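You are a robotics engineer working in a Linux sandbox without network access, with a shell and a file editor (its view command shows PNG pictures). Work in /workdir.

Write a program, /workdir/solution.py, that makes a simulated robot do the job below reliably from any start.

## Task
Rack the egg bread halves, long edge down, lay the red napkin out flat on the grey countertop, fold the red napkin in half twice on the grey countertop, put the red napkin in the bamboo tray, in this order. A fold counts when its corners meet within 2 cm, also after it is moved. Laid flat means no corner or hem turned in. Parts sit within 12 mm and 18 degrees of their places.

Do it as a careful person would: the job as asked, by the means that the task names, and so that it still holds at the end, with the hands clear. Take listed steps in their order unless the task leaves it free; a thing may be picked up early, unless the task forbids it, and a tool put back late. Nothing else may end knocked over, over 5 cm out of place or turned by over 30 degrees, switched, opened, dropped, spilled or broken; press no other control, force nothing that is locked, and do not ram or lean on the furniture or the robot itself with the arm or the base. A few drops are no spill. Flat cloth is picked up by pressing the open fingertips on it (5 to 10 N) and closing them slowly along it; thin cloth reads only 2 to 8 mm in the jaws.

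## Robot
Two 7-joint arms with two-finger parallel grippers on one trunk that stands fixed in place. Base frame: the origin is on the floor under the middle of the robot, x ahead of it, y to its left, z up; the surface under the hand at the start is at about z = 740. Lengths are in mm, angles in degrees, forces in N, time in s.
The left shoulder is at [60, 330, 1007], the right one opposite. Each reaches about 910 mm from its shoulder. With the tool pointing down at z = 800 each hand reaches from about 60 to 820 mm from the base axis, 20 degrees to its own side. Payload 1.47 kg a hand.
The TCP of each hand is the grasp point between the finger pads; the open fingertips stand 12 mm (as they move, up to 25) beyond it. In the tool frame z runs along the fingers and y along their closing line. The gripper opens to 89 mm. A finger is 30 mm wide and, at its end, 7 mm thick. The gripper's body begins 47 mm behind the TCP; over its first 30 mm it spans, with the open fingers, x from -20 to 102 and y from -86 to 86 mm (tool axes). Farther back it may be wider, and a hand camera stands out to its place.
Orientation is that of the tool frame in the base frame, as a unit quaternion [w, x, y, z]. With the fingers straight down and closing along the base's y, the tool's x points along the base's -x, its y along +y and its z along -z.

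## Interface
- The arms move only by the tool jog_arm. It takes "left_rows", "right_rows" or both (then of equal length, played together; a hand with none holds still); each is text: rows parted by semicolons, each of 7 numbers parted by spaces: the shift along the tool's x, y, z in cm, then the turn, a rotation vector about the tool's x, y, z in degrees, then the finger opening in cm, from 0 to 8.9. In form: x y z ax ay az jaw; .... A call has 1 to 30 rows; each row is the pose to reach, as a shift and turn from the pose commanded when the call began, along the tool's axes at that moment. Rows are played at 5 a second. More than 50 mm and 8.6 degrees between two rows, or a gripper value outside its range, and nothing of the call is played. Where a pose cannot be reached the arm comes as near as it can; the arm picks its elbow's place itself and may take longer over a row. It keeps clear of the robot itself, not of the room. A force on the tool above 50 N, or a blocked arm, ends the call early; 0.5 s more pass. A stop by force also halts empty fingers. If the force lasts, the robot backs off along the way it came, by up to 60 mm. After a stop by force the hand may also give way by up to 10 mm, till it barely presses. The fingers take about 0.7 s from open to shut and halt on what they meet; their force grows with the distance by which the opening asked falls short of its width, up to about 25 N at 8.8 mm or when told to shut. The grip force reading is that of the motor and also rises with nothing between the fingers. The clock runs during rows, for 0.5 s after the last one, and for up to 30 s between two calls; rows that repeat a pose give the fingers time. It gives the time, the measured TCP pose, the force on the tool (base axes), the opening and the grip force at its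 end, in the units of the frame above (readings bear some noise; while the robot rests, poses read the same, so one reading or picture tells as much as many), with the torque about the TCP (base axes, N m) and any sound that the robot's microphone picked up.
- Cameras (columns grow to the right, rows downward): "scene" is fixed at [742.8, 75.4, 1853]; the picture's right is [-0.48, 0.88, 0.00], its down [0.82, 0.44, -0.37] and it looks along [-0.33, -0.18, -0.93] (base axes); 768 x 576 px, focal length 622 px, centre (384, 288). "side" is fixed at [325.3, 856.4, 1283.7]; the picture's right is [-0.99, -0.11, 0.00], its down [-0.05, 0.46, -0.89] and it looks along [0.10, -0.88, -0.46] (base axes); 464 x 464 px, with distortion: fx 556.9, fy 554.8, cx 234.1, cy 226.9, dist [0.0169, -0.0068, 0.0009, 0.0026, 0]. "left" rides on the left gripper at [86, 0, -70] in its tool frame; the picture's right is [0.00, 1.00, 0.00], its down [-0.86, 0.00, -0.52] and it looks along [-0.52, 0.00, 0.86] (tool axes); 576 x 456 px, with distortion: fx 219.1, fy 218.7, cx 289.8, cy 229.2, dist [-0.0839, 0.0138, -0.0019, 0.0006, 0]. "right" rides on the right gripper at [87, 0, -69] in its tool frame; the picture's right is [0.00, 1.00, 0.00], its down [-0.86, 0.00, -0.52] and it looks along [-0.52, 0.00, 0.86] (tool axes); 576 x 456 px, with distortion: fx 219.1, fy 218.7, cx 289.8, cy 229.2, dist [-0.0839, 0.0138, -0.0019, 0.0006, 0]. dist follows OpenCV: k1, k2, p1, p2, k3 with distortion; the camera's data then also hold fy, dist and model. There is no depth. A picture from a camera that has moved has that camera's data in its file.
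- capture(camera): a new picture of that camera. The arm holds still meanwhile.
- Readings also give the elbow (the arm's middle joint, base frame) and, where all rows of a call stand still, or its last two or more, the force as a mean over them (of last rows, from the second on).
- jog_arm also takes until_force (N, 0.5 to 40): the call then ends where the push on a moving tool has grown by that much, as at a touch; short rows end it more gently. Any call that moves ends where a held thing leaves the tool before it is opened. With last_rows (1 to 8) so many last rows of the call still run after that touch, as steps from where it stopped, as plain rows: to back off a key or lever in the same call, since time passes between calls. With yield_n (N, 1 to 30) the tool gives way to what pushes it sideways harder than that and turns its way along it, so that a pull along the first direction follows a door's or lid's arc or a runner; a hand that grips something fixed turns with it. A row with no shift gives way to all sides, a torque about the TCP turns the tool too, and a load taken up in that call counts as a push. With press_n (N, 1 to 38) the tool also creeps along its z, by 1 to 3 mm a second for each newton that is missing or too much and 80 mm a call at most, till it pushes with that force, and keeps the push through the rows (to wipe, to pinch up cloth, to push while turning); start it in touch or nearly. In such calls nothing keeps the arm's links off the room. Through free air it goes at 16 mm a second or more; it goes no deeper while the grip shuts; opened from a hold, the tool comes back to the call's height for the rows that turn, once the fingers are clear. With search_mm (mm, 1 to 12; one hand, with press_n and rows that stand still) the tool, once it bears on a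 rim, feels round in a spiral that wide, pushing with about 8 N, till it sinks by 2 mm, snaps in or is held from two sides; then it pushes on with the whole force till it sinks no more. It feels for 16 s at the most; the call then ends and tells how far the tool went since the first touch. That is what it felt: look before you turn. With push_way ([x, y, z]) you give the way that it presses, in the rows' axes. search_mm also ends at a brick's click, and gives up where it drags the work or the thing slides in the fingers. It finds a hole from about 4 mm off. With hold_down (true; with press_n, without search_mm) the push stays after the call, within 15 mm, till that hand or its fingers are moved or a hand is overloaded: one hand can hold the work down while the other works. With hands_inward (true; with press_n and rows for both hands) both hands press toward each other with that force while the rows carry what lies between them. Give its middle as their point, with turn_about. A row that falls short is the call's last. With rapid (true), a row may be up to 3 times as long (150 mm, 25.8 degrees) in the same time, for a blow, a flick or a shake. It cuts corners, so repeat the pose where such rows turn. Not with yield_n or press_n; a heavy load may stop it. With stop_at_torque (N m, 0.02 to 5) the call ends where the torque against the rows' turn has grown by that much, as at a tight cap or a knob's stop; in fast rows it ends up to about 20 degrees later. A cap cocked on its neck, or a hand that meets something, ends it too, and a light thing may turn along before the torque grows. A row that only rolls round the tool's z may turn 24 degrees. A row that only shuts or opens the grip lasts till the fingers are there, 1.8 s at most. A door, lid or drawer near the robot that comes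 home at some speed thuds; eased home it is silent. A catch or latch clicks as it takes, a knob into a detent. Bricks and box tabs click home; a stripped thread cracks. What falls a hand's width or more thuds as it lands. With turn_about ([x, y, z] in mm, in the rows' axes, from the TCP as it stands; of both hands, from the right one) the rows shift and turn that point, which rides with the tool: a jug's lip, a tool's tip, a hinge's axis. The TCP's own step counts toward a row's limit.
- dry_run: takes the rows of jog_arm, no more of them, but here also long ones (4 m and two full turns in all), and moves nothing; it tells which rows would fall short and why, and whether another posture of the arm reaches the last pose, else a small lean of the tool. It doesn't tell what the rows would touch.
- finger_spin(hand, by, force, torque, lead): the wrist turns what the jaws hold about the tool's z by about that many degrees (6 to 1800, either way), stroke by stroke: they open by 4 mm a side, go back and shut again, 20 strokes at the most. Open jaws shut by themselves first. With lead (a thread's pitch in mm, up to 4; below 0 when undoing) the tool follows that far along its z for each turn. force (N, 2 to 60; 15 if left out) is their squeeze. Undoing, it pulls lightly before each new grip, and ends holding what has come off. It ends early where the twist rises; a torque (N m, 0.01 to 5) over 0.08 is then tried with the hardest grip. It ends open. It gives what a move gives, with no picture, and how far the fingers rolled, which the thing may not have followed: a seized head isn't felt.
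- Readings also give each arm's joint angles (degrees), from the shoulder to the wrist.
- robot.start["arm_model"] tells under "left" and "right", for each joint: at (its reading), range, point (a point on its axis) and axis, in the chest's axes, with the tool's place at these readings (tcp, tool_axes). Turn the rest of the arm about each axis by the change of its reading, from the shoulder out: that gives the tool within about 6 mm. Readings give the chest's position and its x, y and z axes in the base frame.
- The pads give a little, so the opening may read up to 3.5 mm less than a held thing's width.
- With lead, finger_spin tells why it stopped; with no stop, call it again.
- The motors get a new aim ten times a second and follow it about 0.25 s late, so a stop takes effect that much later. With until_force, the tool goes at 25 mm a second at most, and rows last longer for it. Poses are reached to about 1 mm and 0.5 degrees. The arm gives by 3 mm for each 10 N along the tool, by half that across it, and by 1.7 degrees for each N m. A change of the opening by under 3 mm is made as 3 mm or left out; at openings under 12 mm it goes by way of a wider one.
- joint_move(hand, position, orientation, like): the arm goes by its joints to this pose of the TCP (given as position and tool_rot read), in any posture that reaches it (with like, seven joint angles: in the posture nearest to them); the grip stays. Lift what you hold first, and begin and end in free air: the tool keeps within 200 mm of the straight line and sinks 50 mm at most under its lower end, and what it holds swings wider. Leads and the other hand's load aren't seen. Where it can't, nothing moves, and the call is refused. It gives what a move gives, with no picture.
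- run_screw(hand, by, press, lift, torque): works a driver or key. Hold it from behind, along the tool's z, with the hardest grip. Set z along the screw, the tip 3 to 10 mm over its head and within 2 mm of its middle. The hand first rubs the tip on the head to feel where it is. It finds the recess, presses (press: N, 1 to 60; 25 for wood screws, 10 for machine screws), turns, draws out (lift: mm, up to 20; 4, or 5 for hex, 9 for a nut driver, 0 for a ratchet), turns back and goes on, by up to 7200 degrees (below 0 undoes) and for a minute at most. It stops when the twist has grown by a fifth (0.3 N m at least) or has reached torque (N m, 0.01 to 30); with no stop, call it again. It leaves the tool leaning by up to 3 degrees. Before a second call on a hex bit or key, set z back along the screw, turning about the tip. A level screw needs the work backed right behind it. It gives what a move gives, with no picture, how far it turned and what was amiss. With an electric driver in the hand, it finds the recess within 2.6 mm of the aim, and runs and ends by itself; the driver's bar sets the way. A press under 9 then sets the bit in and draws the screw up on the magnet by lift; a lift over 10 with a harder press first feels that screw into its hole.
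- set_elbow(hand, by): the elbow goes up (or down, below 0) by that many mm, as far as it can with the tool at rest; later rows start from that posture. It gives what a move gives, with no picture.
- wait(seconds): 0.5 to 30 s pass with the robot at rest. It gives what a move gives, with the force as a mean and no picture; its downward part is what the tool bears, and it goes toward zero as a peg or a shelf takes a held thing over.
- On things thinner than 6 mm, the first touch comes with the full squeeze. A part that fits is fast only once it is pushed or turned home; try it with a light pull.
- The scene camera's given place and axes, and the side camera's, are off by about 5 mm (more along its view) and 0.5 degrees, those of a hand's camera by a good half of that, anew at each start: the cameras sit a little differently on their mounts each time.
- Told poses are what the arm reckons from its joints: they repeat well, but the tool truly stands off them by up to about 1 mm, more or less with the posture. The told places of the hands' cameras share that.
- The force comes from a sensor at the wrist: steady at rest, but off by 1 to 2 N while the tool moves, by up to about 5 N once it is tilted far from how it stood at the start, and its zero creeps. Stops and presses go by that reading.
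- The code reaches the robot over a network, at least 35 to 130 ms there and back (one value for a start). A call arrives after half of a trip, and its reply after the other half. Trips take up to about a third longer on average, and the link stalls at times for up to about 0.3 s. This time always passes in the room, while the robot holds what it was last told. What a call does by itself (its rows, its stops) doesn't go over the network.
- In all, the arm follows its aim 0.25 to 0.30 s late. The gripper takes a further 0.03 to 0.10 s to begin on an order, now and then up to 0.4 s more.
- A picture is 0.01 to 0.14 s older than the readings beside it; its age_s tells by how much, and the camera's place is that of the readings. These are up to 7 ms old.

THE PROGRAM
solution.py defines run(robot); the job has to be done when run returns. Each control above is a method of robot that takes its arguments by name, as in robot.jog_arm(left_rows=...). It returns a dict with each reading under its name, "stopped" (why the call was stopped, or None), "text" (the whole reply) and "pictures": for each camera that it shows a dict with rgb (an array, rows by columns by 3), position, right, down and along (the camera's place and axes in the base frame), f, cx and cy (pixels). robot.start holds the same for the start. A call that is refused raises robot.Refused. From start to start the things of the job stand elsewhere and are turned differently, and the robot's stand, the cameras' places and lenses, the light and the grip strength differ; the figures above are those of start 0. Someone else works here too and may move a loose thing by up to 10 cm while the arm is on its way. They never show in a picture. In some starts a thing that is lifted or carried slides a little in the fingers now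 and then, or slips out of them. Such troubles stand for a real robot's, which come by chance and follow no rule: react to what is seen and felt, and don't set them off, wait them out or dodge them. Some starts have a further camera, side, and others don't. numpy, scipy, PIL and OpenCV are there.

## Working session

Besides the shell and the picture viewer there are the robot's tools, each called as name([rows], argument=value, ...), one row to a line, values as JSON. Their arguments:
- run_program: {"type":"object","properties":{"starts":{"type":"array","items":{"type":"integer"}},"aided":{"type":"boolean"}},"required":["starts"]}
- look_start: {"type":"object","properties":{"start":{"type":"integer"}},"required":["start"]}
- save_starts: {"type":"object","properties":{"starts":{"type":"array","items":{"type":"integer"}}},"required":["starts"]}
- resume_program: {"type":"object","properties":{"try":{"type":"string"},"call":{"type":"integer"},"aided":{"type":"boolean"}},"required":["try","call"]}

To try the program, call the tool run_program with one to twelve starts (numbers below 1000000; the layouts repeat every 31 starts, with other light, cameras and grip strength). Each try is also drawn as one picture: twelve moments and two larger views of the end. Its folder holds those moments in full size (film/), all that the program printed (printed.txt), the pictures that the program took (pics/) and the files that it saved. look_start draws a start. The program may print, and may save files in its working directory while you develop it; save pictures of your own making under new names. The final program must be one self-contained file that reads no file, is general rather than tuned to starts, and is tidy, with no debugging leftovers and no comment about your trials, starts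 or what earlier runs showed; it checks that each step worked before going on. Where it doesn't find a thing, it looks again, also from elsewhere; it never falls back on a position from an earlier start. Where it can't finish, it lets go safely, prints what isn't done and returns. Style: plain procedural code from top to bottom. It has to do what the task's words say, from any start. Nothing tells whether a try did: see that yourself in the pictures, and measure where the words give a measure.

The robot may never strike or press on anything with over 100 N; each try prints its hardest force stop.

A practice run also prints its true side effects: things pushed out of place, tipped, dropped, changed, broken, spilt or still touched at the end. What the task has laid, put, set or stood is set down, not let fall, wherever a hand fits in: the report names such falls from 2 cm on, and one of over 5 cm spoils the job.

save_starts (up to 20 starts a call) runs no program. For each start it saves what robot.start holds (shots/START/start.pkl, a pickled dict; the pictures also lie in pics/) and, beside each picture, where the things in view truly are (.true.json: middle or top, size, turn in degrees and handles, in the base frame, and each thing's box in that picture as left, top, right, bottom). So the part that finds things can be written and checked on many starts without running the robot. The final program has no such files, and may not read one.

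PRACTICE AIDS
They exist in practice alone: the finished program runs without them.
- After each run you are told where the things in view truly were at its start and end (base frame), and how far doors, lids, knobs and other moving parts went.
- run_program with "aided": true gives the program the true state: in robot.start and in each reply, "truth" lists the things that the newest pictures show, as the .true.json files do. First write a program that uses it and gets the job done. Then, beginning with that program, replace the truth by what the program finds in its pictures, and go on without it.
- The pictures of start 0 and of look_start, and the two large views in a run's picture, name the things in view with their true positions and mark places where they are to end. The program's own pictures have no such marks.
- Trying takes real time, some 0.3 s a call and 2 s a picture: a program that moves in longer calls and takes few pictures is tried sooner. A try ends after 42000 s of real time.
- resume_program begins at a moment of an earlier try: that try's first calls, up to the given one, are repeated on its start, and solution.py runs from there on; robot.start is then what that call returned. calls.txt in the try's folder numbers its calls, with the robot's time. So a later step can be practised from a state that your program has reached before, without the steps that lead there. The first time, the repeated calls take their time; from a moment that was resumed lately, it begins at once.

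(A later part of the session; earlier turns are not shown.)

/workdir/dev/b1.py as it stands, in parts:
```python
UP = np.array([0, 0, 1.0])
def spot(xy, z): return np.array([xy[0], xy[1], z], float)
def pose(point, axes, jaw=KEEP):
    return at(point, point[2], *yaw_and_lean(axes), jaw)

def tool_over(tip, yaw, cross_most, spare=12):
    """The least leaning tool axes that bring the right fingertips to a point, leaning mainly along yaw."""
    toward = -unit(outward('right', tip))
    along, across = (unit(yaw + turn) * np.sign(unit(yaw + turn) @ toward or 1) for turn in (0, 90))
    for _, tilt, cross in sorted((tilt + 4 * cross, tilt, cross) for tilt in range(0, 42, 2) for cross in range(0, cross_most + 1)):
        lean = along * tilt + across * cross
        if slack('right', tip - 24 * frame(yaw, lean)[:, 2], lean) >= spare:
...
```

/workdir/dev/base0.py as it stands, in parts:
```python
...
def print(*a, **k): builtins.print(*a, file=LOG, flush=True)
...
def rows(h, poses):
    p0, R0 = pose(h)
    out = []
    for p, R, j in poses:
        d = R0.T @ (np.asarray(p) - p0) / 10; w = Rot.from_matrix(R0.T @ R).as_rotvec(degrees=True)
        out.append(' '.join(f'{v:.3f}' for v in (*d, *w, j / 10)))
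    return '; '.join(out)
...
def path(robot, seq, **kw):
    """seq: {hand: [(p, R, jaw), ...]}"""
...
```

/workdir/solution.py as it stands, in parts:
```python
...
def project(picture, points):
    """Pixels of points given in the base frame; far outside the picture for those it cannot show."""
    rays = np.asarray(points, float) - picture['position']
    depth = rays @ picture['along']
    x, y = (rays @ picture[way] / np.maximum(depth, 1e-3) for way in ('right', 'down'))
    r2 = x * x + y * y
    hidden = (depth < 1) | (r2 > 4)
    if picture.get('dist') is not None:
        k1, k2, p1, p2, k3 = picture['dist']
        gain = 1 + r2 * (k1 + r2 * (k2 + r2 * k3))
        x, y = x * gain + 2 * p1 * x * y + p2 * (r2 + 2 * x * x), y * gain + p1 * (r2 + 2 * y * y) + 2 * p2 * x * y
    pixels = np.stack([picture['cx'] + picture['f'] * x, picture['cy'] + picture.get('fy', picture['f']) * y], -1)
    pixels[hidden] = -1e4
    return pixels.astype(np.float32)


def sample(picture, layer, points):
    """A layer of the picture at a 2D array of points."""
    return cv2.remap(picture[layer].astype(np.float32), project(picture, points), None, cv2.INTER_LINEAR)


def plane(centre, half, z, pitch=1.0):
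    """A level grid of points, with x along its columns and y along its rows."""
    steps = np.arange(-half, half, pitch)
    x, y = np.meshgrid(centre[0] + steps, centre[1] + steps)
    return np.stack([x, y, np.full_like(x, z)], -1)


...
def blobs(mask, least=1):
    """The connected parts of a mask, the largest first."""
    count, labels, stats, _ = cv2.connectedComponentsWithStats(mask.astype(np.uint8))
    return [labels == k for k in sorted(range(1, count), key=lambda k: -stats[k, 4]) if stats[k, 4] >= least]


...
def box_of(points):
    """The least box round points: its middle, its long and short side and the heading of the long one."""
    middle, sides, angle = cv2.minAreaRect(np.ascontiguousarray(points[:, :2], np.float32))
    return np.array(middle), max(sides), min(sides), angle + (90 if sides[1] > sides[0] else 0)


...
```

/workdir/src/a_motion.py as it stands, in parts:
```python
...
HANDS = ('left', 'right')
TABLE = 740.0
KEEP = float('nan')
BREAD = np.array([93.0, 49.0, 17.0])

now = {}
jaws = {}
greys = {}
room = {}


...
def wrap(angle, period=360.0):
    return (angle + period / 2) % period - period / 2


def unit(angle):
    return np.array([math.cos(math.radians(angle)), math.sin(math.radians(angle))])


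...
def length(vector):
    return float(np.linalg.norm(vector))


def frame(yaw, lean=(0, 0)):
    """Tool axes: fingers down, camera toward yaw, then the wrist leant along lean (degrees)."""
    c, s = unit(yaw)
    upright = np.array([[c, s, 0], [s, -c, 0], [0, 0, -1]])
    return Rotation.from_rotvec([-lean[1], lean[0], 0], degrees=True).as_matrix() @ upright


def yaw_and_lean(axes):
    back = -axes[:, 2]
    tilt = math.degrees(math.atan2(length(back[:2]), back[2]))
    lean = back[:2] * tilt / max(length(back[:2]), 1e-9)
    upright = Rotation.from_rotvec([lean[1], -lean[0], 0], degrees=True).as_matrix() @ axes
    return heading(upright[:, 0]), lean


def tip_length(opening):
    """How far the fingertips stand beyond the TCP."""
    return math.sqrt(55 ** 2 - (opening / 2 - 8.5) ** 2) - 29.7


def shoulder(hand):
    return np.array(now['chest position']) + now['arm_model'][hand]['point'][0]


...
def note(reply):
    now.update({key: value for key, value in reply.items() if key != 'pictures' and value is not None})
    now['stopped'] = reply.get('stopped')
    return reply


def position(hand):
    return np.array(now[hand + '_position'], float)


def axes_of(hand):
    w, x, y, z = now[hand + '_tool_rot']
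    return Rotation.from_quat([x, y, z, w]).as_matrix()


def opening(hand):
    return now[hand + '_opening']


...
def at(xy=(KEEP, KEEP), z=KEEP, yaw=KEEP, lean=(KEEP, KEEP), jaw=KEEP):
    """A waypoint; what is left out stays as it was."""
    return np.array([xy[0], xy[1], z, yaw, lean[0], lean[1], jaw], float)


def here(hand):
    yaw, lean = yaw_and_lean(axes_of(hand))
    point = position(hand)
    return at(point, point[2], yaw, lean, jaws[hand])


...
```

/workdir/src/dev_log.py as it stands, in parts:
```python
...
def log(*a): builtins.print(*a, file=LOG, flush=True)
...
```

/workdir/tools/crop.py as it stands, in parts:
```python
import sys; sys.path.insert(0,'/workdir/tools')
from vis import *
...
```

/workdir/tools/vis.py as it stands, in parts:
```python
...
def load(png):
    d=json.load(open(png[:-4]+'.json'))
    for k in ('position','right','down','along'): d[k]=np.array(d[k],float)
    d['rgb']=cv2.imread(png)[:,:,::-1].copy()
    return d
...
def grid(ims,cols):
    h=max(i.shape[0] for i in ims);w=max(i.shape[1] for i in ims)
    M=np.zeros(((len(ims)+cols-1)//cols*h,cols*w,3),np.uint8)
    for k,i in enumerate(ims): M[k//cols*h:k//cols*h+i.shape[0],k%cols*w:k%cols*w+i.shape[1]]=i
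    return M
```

View /workdir/view/a.png

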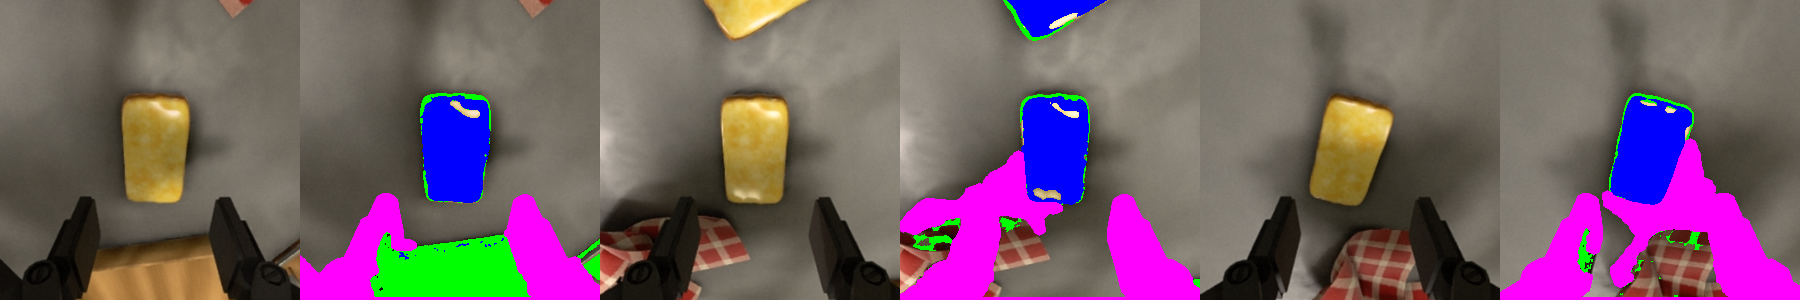

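```bash
cd /workdir; python3 - <<'E'
s=open('/workdir/src/a_motion.py').read()
s=s.replace("""BREAD = np.array([93.0, 49.0, 17.0])

now = {}
jaws = {}
greys = {}
room = {}
""","""UP = np.array([0.0, 0.0, 1.0])

BREAD = np.array([93.0, 49.0, 17.0])
PLATE = np.array([112.0, 128.0, 6.0])
HOOPS = 42.0
SLOTS = (39.0, 13.0, -13.0, -39.0)
TRAY = np.array([220.0, 220.0, 30.0])
SIDE = 330.0

now = {}
jaws = {}
greys = {}
mounts = {}
room = {}
""")
s=s.replace('''def frame(yaw, lean=(0, 0)):''','''def spot(xy, z):
    return np.array([xy[0], xy[1], z], float)


def level(yaw):
    """Axes with x along yaw and z up."""
    return Rotation.from_rotvec(UP * yaw, degrees=True).as_matrix()


def frame(yaw, lean=(0, 0)):''')
s=s.replace('''def here(hand):
    yaw, lean = yaw_and_lean(axes_of(hand))
    point = position(hand)
    return at(point, point[2], yaw, lean, jaws[hand])
''','''def pose(point, axes=None, jaw=KEEP):
    """A waypoint from a point and tool axes."""
    return at(point, point[2], *(() if axes is None else yaw_and_lean(axes)), jaw=jaw)


def here(hand):
    return pose(position(hand), axes_of(hand), jaws[hand])
''')
open('/workdir/src/a_motion.py','w').write(s)
E
cat > src/b_vision.py <<'E'


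# ---------------------------------------------------------------- pictures

def project(picture, points):
    """Pixels of points given in the base frame; far outside the picture for those it cannot show."""
    rays = np.asarray(points, float) - picture['position']
    depth = rays @ picture['along']
    x, y = (rays @ picture[way] / np.maximum(depth, 1e-3) for way in ('right', 'down'))
    r2 = x * x + y * y
    hidden = (depth < 1) | (r2 > 4)
    if picture.get('dist') is not None:
        k1, k2, p1, p2, k3 = picture['dist']
        gain = 1 + r2 * (k1 + r2 * (k2 + r2 * k3))
        x, y = x * gain + 2 * p1 * x * y + p2 * (r2 + 2 * x * x), y * gain + p1 * (r2 + 2 * y * y) + 2 * p2 * x * y
    pixels = np.stack([picture['cx'] + picture['f'] * x, picture['cy'] + picture.get('fy', picture['f']) * y], -1)
    pixels[hidden] = -1e4
    return pixels.astype(np.float32)


def read(image, pixels):
    return ndimage.map_coordinates(image, [pixels[..., 1], pixels[..., 0]], order=1)


def sample(picture, layer, points):
    """A layer of the picture at a 2D array of points."""
    return cv2.remap(picture[layer], project(picture, points), None, cv2.INTER_LINEAR)


def plane(centre, half, z, pitch=1.0):
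    """A level grid of points, with x along its columns and y along its rows."""
    steps = np.arange(-half, half, pitch)
    x, y = np.meshgrid(centre[0] + steps, centre[1] + steps)
    return np.stack([x, y, np.full_like(x, z)], -1)


def disc(radius):
    return cv2.getStructuringElement(cv2.MORPH_ELLIPSE, (2 * radius + 1, 2 * radius + 1))


def opened(mask, radius):
    return cv2.morphologyEx(mask.astype(np.uint8), cv2.MORPH_OPEN, disc(radius)) > 0


def closed(mask, radius):
    return cv2.morphologyEx(mask.astype(np.uint8), cv2.MORPH_CLOSE, disc(radius)) > 0


def grown(mask, radius):
    return cv2.dilate(mask.astype(np.uint8), disc(radius)) > 0


def blobs(mask, least=1):
    """The connected parts of a mask, the largest first."""
    count, labels, stats, _ = cv2.connectedComponentsWithStats(mask.astype(np.uint8))
    return [labels == k for k in sorted(range(1, count), key=lambda k: -stats[k, 4]) if stats[k, 4] >= least]


def ramp(values, low, high):
    return np.clip((values - low) / (high - low), 0, 1).astype(np.float32)


def mount_error(picture, hand):
    """How far a hand's camera sits from its told place (tool axes), from the outline of the open fingers."""
    half, tip = opening(hand) / 2 - 0.9, tip_length(opening(hand))
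    edges = [((12, half, tip), (-12, half, tip), (0, 0, 1)),
             ((-15, half, tip - 3), (-15, half, tip - 24), (-1, 0, 0)),
             ((15, half + 7, tip - 2), (15, half + 7, tip - 13), (0, 1, 0)),
             ((15, half + 2.5, tip), (15, half + 5.5, tip), (0, 0, 1))]
    sides = ([1, 1, 1], [1, -1, 1])
    rim = np.concatenate([np.linspace(a, b, 8) * side for a, b, _ in edges for side in sides])
    out = np.repeat([np.multiply(way, side) for *_, way in edges for side in sides], 8, 0)
    light = cv2.GaussianBlur(np.sqrt(picture['rgb'].max(-1).astype(np.float32)), (0, 0), 1.0)
    best = np.zeros(3)
    for span, gap in ((9, 2), (2, 1), (0.5, 1)):
        shifts = best + span * np.mgrid[-1:1:13j, -1:1:13j, -1:1:13j].reshape(3, -1).T
        outer, inner = (read(light, project(picture, position(hand) + (rim + out * way - shifts[:, None]) @ axes_of(hand).T))
                        for way in (gap, -gap))
        contrast = (outer - inner).mean(1)
        best = shifts[contrast.argmax()]
    return best if contrast.max() > 1.8 else np.zeros(3)


def past_fingers(picture, hand):
    """The part of a hand camera's picture that its own gripper leaves free."""
    half, tip = opening(hand) / 2, tip_length(opening(hand))
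    seen = np.ones(picture['rgb'].shape[:2], np.float32)
    seen[int(picture['cy'] + 0.55 * picture['f']):] = 0
    for side in (1, -1):
        for ys, zs in (((-2, 12), (1.5, -44)), ((-2, 27), (-30, -50)), ((0, 55), (-46, -56))):
            corners = np.array([(x, side * (half + y), tip + z) for x in (-17, 17) for y in ys for z in zs])
            hull = cv2.convexHull(project(picture, position(hand) + corners @ axes_of(hand).T))
            cv2.fillConvexPoly(seen, hull.round().astype(np.int32), 0)
    return seen


def develop(picture, camera):
    """Adds layers (0 to 1) that tell the things apart by their colour against the grey countertop."""
    picture = {**picture, **{key: np.array(picture[key], float) for key in ('position', 'right', 'down', 'along')}}
    rgb = cv2.GaussianBlur(np.asarray(picture['rgb'], np.float32), (0, 0), 0.7) + 4
    picture.update(hue=np.log(rgb[..., :2] / rgb[..., 1:]), light=np.log(rgb.max(-1)), seen=np.ones_like(rgb[..., 0]))
    if camera in HANDS:
        if camera not in mounts:
            mounts[camera] = mount_error(picture, camera)
        picture['position'] += axes_of(camera) @ mounts[camera]
        picture['seen'] = past_fingers(picture, camera)
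    if camera not in greys:
        points = plane((620, 0), 450, TABLE, 6)[:, 38:-38]
        hues = sample(picture, 'hue', points)[sample(picture, 'seen', points) > 0.99]
        greys[camera] = np.array([0, 0.05], np.float32)
        for spread in (0.3, 0.12, 0.06):
            near = hues[np.abs(hues - greys[camera]).max(-1) < spread]
            greys[camera] = np.median(near, 0) if len(near) else greys[camera]
    red, yellow = np.moveaxis(picture['hue'] - greys[camera], -1, 0)
    warm = ramp(yellow, 0.13, 0.3) * ramp(1.3 * yellow + 0.1 - red, 0, 0.1)
    picture.update(redness=red, yellowness=yellow, warm=warm,
                   crumb=ramp(yellow, 0.2, 0.4) * ramp(yellow - 2.2 * red, 0.1, 0.3),
                   bread=warm * np.maximum(ramp(yellow, 0.5, 0.8), ramp(yellow - 2.2 * red, 0.1, 0.3)),
                   red=ramp(red, 0.35, 0.65) * ramp(red - 1.3 * yellow, 0, 0.2))
    return picture


def look(robot, camera):
    return develop(robot.capture(camera=camera)['pictures'][camera], camera)


def box_of(points):
    """The least box round points: its middle, its long and short side and the heading of the long one."""
    middle, sides, angle = cv2.minAreaRect(np.ascontiguousarray(points[:, :2], np.float32))
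    return np.array(middle), max(sides), min(sides), angle + (90 if sides[1] > sides[0] else 0)


def slab(size, radius):
    """Points round a slab with rounded corners, about its middle."""
    ring = [np.sign(unit(angle)) * (size[:2] / 2 - radius) + unit(angle) * radius for angle in np.arange(7.5, 360, 15)]
    return np.array([spot(point, z * size[2]) for point in ring for z in (-0.4, 0.4)])


def outline_match(picture, layer, points, gap):
    """Contrast of a layer across the outline of a convex body, and the share of that outline in view."""
    hull = cv2.convexHull(project(picture, points), clockwise=False)[:, 0]
    ring = np.vstack([hull, hull[:1]])
    run = np.r_[0, np.cumsum(np.linalg.norm(np.diff(ring, axis=0), axis=1))]
    if not 20 < run[-1] < 4000:
        return 0.0, 0.0
    ahead, behind = (np.stack([np.interp(np.linspace(0, run[-1], 120) + step, run, ring[:, k], period=run[-1])
                               for k in (0, 1)], 1) for step in (0.5, -0.5))
    rim, out = (ahead + behind) / 2, (ahead - behind)[:, ::-1] * [gap, -gap]
    seen = read(picture['seen'], rim + out) * read(picture['seen'], rim - out)
    return ((read(picture[layer], rim - out) - read(picture[layer], rim + out)) * seen).mean(), seen.mean()


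def fit_outline(picture, layer, body, guess, steps):
    """The values for which the outline of body(values) suits a layer best, and how well (0 to 1)."""
    best = np.array(guess, float)
    for gap, scale in ((5, 1), (3, 0.5), (2, 0.25), (2, 0.125)):
        moves = scale * np.vstack([np.zeros(len(best)), np.diag(steps), -np.diag(steps)])
        for _ in range(12):
            choice = np.argmax([outline_match(picture, layer, body(best + step), gap)[0] for step in moves])
            best += moves[choice]
            if choice == 0:
                break
    contrast, seen = outline_match(picture, layer, body(best), 2.5)
    return best, contrast / max(seen, 0.6)


def fit_lying(picture, layer, size, radius, middle, yaw):
    """Middle, heading and quality of fit of a slab that lies on the countertop near the given place."""
    shape = slab(size, radius)
    (x, y, yaw), quality = fit_outline(picture, layer, lambda v: spot(v, TABLE + size[2] / 2) + shape @ level(v[2]).T,
                                       [*middle, yaw], [3, 3, 3])
    return np.array([x, y]), yaw, quality


def find_lying(picture, layer, size, radius, centre, half, yaws=range(0, 180, 4)):
    """Searches a square of the countertop for a slab of this size; returns what fit_lying does."""
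    points = plane(centre, half, TABLE + size[2] * 0.7, 3)
    image = (sample(picture, layer, points) - 0.5) * sample(picture, 'seen', points)
    patch = plane((0, 0), 3 * int(length(size[:2]) / 6 + 5), 0, 3)
    tries = []
    for yaw in yaws:
        depth = (size[:2] / 2 - np.abs(patch @ level(yaw))[..., :2]).min(-1)
        inner, outer = (depth > 0) & (depth < 12), (depth < 0) & (depth > -12)
        score = cv2.filter2D(image, -1, inner / inner.sum() - outer / outer.sum(), borderType=cv2.BORDER_CONSTANT)
        tries.append((score.max(), yaw, *points.reshape(-1, 3)[score.argmax(), :2]))
    best = max(tries)
    crosswise = max([t for t in tries if abs(wrap(t[1] - best[1], 180)) > 45], default=best)
    return max((fit_lying(picture, layer, size, radius, t[2:], t[1]) for t in (best, crosswise)), key=lambda fit: fit[2])


def flat_breads(picture, centre, half):
    """Middle and heading of each bread half that lies face up."""
    points = plane(centre, half, TABLE + BREAD[2], 2)
    crumb = sample(picture, 'crumb', points) * sample(picture, 'seen', points) > 0.5
    found = []
    for part in blobs(opened(ndimage.binary_fill_holes(crumb), 5), 500):
        middle, long, short, yaw = box_of(points[part])
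        if long < 1.5 * BREAD[0] and 0.65 * BREAD[1] < short < 1.5 * BREAD[1]:
            middle, yaw, quality = fit_lying(picture, 'warm', BREAD, 9, middle, yaw)
            if quality > 0.4:
                found.append((middle, yaw))
    return found
E
cat > tools/off.py <<'E'
import sys,glob,json,os,pickle; sys.path.insert(0,'/workdir/tools')
import vis
for f in sorted(glob.glob('/workdir/src/[a-c]_*.py'))+sorted(glob.glob('/workdir/src/[e-y]_*.py')): exec(compile(open(f).read(),f,'exec'))
def truth(n):
    T=json.load(open(f'/workdir/shots/{n}/pics/000_scene.true.json')); return T if isinstance(T,list) else T['things']
def begin(n):
    s=pickle.load(open(f'/workdir/shots/{n}/start.pkl','rb')); now.clear(); note(s); greys.clear(); mounts.clear()
    return {c:develop(p,c) for c,p in s['pictures'].items()}
def caps(run,cam=None,who=None):
    """yields (record, developed picture getter) for the captures of a run"""
    R=[]; fh=open(f'/workdir/runs/{run}/caps.pkl','rb')
    while True:
        try: R.append(pickle.load(fh))
        except EOFError: break
    fs=[f for f in sorted(glob.glob(f'/workdir/runs/{run}/pics/*.png')) if '/000_' not in f][-len(R):]
    for r,f in zip(R,fs): r['file']=f; r['run']=run
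    return [r for r in R if (cam is None or r['camera']==cam) and (who is None or who in r['who'])]
def dev(r):
    now.update(r['now']); greys.clear(); greys.update(r['greys']); mounts.clear(); mounts.update(r['mounts']); room.update(r['room'])
    return develop(vis.load(r['file']),r['camera'])
def show(m): return np.ascontiguousarray(np.swapaxes(m,0,1)[::-1,::-1])
def save(ims,cols,name='a'): cv2.imwrite(f'/workdir/view/{name}.png',vis.grid(ims,cols))
E
cat > /tmp/t1.py <<'E'
exec(open('/workdir/tools/off.py').read())
import time
errs=[];cnt=[];M=[];RK=[];TR=[];t0=time.time()
for n in range(40):
    P=begin(n); M+=list(mounts.values()); T={t['name']:t for t in truth(n)}
    B=[t for t in truth(n) if 'bread' in t['name']]; p=P['right']
    F=flat_breads(p,(600,-400),520)
    for c,y in F:
        t=min(B,key=lambda t:length(t['centre'][:2]-c)); errs.append([*(c-t['centre'][:2]),wrap(y-t['yaw'],180)])
    cnt.append((len(F),len(flat_breads(P['scene'],(600,-400),520))))
    for cam in ('right','scene'):
        c,y,q=find_lying(P[cam],'warm',PLATE,10,(600,-500),480); t=T['toast rack']; RK.append([round(length(c-t['centre'][:2])),round(wrap(y-t['yaw'],180)),round(q*100)])
        c,y,q=find_lying(P[cam],'warm',TRAY,20,(600,-500),480,range(0,90,4)); t=T['bamboo tray']; TR.append([round(length(c-t['centre'][:2])),round(wrap(y-t['yaw'],90)),round(q*100)])
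print(time.time()-t0,np.mean(M,0).round(2),np.std(M,0).round(2))
print(''.join(f'{a}{b} ' for a,b in cnt)); e=np.array(errs); print(e.mean(0),e.std(0),np.abs(e).max(0))
f=lambda L:' '.join(f'{a}/{b}/{c}' for a,b,c in L)
print('rack R',f(RK[::2])); print('rack S',f(RK[1::2])); print('tray R',f(TR[::2])); print('tray S',f(TR[1::2]))
E
python3 /tmp/t1.py
```

```text
311.09102725982666 [-2.65 -0.12  3.73] [2.35 1.7  3.09]
33 14 43 13 43 43 12 44 42 13 03 23 14 43 43 33 13 43 13 24 44 43 13 44 04 03 14 03 34 03 14 14 14 43 13 43 13 13 33 33 
[ 0.9676425  -1.70023151 -0.03644939] [2.68669351 1.62644367 1.8810182 ] [11.25       5.6305542 13.125    ]
rack R 3/0/67 5/0/59 5/1/71 12/-2/83 15/-1/64 2/0/72 6/0/65 5/1/76 5/0/74 5/2/74 8/-1/98 425/2/37 3/-2/94 2/1/90 300/65/50 11/-1/83 4/0/84 3/0/78 2/1/52 280/-26/44 2/0/91 5/1/71 220/-86/46 12/-1/87 7/-2/100 6/-2/89 186/-25/50 5/-4/83 3/-1/69 2/-2/89 330/0/52 3/0/68 5/-1/64 4/0/73 8/-3/71 310/8/51 7/-2/65 11/-4/80 7/-1/88 3/1/54
rack S 15/-1/57 9/-1/74 14/1/81 12/0/63 216/-82/53 4/-1/53 18/-2/64 436/-40/50 190/84/56 9/0/68 16/-1/69 12/-2/69 399/67/44 296/-1/49 19/0/59 162/46/50 321/-32/58 5/0/64 16/0/61 14/0/72 11/0/59 10/1/53 323/5/55 192/-48/49 245/-78/50 2/0/66 19/-1/74 5/0/51 293/-5/62 13/0/63 22/0/94 12/-1/74 24/0/64 7/-1/61 23/0/64 201/8/50 20/0/62 331/-27/55 6/-1/57 5/0/61
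tray R 2/-1/95 5/-2/25 2/0/100 1/1/36 2/0/79 3/1/100 377/28/24 2/0/100 1/0/99 265/-10/35 5/0/36 177/3/30 258/20/29 1/0/91 5/0/98 2/0/97 352/32/31 2/0/88 339/-13/24 26/0/26 2/0/93 2/0/97 82/0/26 2/0/98 1/0/53 6/0/42 3/0/24 7/0/45 3/1/0 2/0/51 122/16/31 291/12/28 135/12/30 2/0/100 1/0/31 2/1/86 227/1/38 6/-4/28 1/0/96 2/0/100
tray S 10/-1/81 8/1/76 12/0/74 14/0/72 7/0/65 12/0/75 14/0/64 5/1/100 5/0/52 3/0/98 11/0/98 12/-1/87 9/0/76 12/0/85 23/0/100 12/-1/91 15/1/66 9/0/78 7/0/77 14/0/91 4/1/95 8/1/54 3/0/78 7/0/100 11/0/100 8/0/96 15/0/83 6/0/100 6/1/75 6/0/100 13/1/75 13/0/79 13/-2/68 8/-1/100 18/1/51 8/0/91 14/0/100 8/0/87 15/0/98 6/1/58
```

```bash
cd /workdir; sed -i 's|opening(hand) / 2 - 0.9, tip_length|opening(hand) / 2 + 0.8, tip_length|' src/b_vision.py; cat > /tmp/t1.py <<'E'
exec(open('/workdir/tools/off.py').read())
ims=[[],[],[]]
for n,c in ((1,'right'),(10,'right'),(6,'right'),(24,'right'),(7,'scene')):
    P=begin(n); p=P[c]; print(greys[c].round(2))
    f=lambda im: cv2.resize(im,(384,300))
    ims[0].append(f(np.ascontiguousarray(p['rgb'][:,:,::-1]))); ims[1].append(f((np.dstack([1-p['seen'],p['warm'],p['red']])*255).astype(np.uint8)))
    ims[2].append(f((np.dstack([p['crumb'],ramp(p['yellowness'],-.2,.6),ramp(p['yellowness'],-.2,.6)])*255).astype(np.uint8)))
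save(sum(ims,[]),5)
E
python3 /tmp/t1.py
```

```text
[0.01 0.1 ]
[-0.1  -0.05]
[-0.02  0.04]
[-0.04  0.05]
[-0.06  0.01]
```

View /workdir/view/a.png

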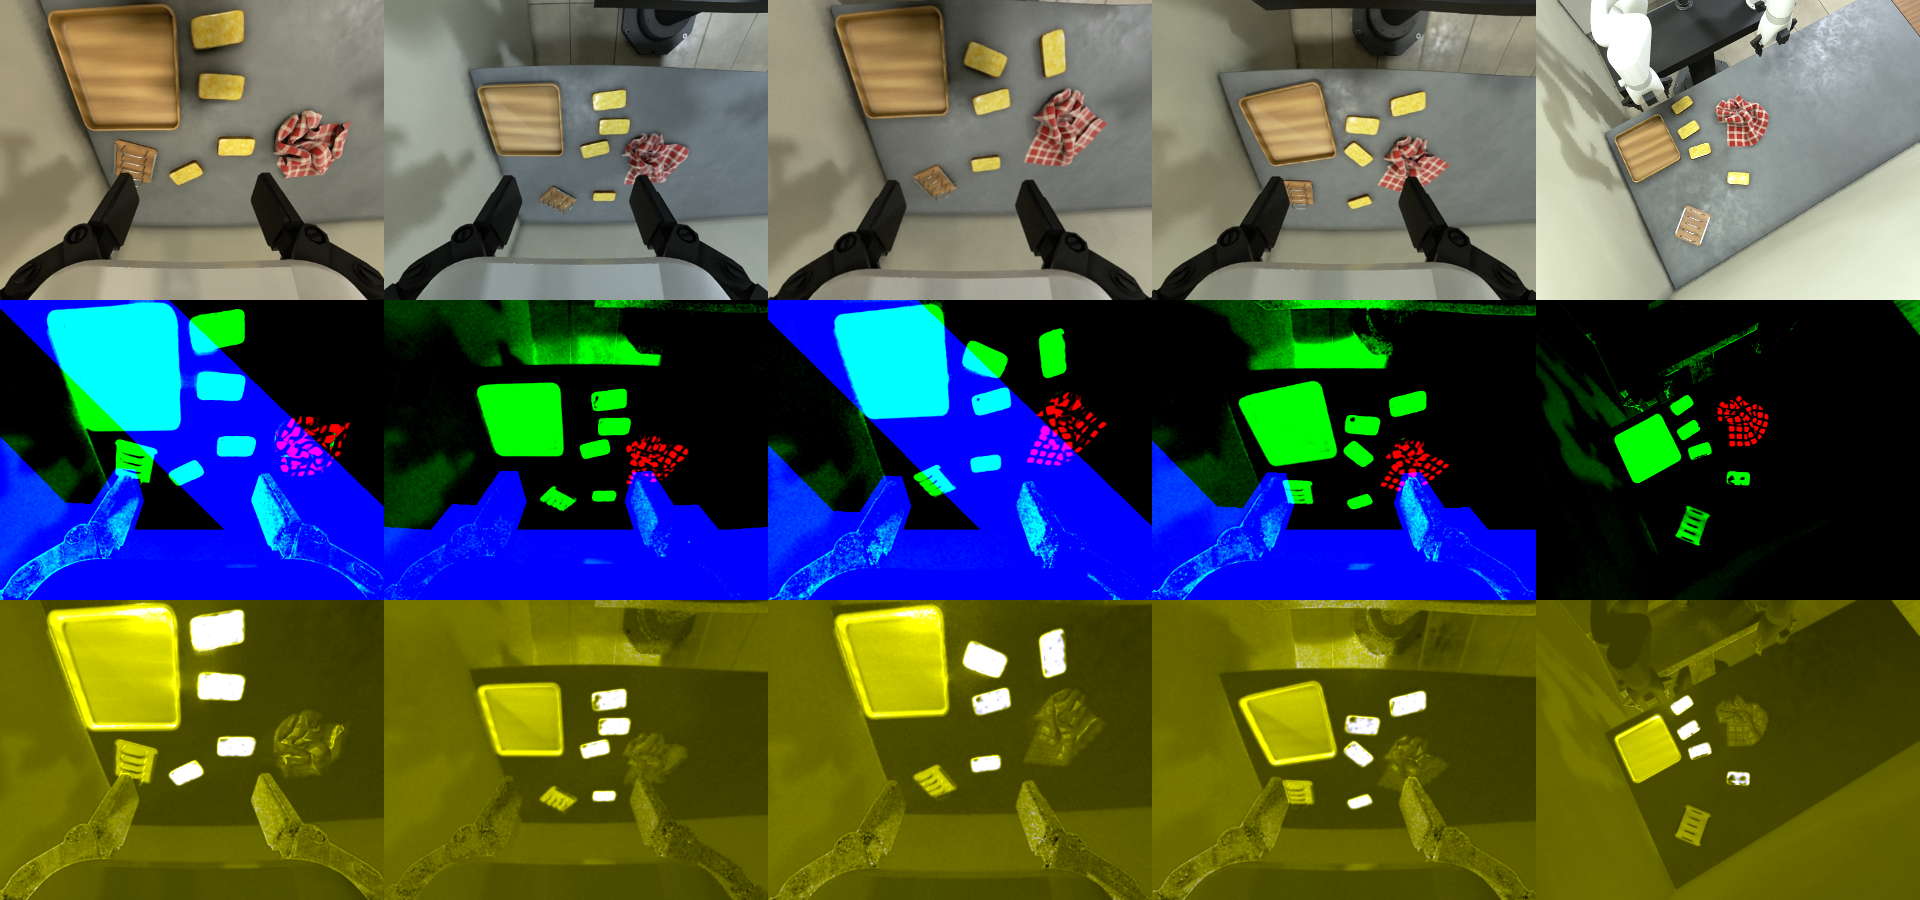

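```bash
cd /workdir; python3 - <<'E'
s=open('/workdir/src/b_vision.py').read()
s=s.replace("for ys, zs in (((-2, 12), (1.5, -44)), ((-2, 27), (-30, -50)), ((0, 55), (-46, -56))):","for ys, zs in (((-2, 11), (1.5, -44)), ((-2, 27), (-30, -58))):")
s=s.replace("picture.update(redness=red, yellowness=yellow, warm=warm,","picture.update(redness=red, yellowness=yellow, warm=warm, wood=cv2.morphologyEx(warm, cv2.MORPH_CLOSE, disc(4)),")
a=s.index("def find_lying"); b=s.index("def flat_breads")
s=s[:a]+'''def find_lying(picture, layer, size, radius, centre, half):
    """Searches a square of the countertop for a squarish slab; returns what fit_lying does."""
    points = plane(centre, half, TABLE + size[2] * 0.7, 4)
    image = (sample(picture, layer, points) - 0.5) * sample(picture, 'seen', points)
    patch = plane((0, 0), 4 * int(length(size[:2]) / 8 + 5), 0, 4)
    tries = []
    for yaw in range(0, 90, 6):
        depth = (size[:2].mean() / 2 - np.abs(patch @ level(yaw))[..., :2]).min(-1)
        inner, outer = (depth > 0) & (depth < 30), (depth < 0) & (depth > -16)
        kernel = (inner / inner.sum() - outer / outer.sum()).astype(np.float32)
        score = cv2.filter2D(image, -1, kernel, borderType=cv2.BORDER_CONSTANT)
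        tries.append((score.max(), yaw, *points.reshape(-1, 3)[score.argmax(), :2]))
    _, yaw, *middle = max(tries)
    if size[0] != size[1]:
        patch = spot(middle, TABLE + 15) + plane((0, 0), 40, 0, 2) @ level(yaw).T
        light, seen = sample(picture, 'light', patch), sample(picture, 'seen', patch) > 0.99
        across, along = ((np.abs(slope) * seen).sum() for slope in np.gradient(light))
        yaw += 90 * (along > across)
    return fit_lying(picture, layer, size, radius, middle, yaw)


'''+s[b:]
open('/workdir/src/b_vision.py','w').write(s)
E
cat > /tmp/t1.py <<'E'
exec(open('/workdir/tools/off.py').read())
import time
errs=[];cnt=[];M=[];RK=[];TR=[];t0=time.time()
for n in range(40):
    P=begin(n); M+=list(mounts.values()); T={t['name']:t for t in truth(n)}
    B=[t for t in truth(n) if 'bread' in t['name']]; p=P['right']
    F=flat_breads(p,(600,-400),520)
    for c,y in F:
        t=min(B,key=lambda t:length(t['centre'][:2]-c)); errs.append([*(c-t['centre'][:2]),wrap(y-t['yaw'],180)])
    cnt.append((len(F),len(flat_breads(P['scene'],(600,-400),520))))
    for cam in ('right','scene'):
        c,y,q=find_lying(P[cam],'wood',PLATE,10,(600,-500),480); t=T['toast rack']; RK.append([round(length(c-t['centre'][:2])),round(wrap(y-t['yaw'],180)),round(q*100)])
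        c,y,q=find_lying(P[cam],'warm',TRAY,20,(600,-500),480); t=T['bamboo tray']; TR.append([round(length(c-t['centre'][:2])),round(wrap(y-t['yaw'],90)),round(q*100)])
print(time.time()-t0,np.mean(M,0).round(2),np.std(M,0).round(2))
print(''.join(f'{a}{b} ' for a,b in cnt)); e=np.array(errs); print(e.mean(0),e.std(0),np.abs(e).max(0))
def f(L):
    g=[l for l in L if l[0]<25 and abs(l[1])<8]; return f'good {len(g)} med {np.median([l[0] for l in g])} minq {min(l[2] for l in g)} bad '+' '.join(f'{i}:{a}/{b}/{c}' for i,(a,b,c) in enumerate(L) if [a,b,c] not in g)
print('rack R',f(RK[::2])); print('rack S',f(RK[1::2])); print('tray R',f(TR[::2])); print('tray S',f(TR[1::2]))
E
python3 /tmp/t1.py
```

```text
129.21219849586487 [ 0.03 -0.13  0.67] [2.41 1.76 3.19]
43 44 43 43 43 43 42 44 42 43 43 33 44 43 43 33 43 43 43 34 44 43 33 44 44 43 44 43 34 43 34 34 44 43 43 43 43 43 33 33 
[-0.45600234 -0.60017428 -0.10798488] [1.84797414 1.48893295 1.65304936] [ 6.62493896  7.5        15.625     ]
rack R good 31 med 4.0 minq 51 bad 0:16/-90/59 1:15/88/55 3:286/-36/46 13:11/-89/57 14:294/-24/50 20:12/-87/50 25:10/90/62 29:11/89/63 35:306/-82/50
rack S good 35 med 11.0 minq 44 bad 4:216/-82/46 13:296/-1/50 15:278/-45/49 21:324/24/39 28:293/-5/62
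tray R good 40 med 3.0 minq 0 bad 
tray S good 40 med 9.5 minq 51 bad 
```

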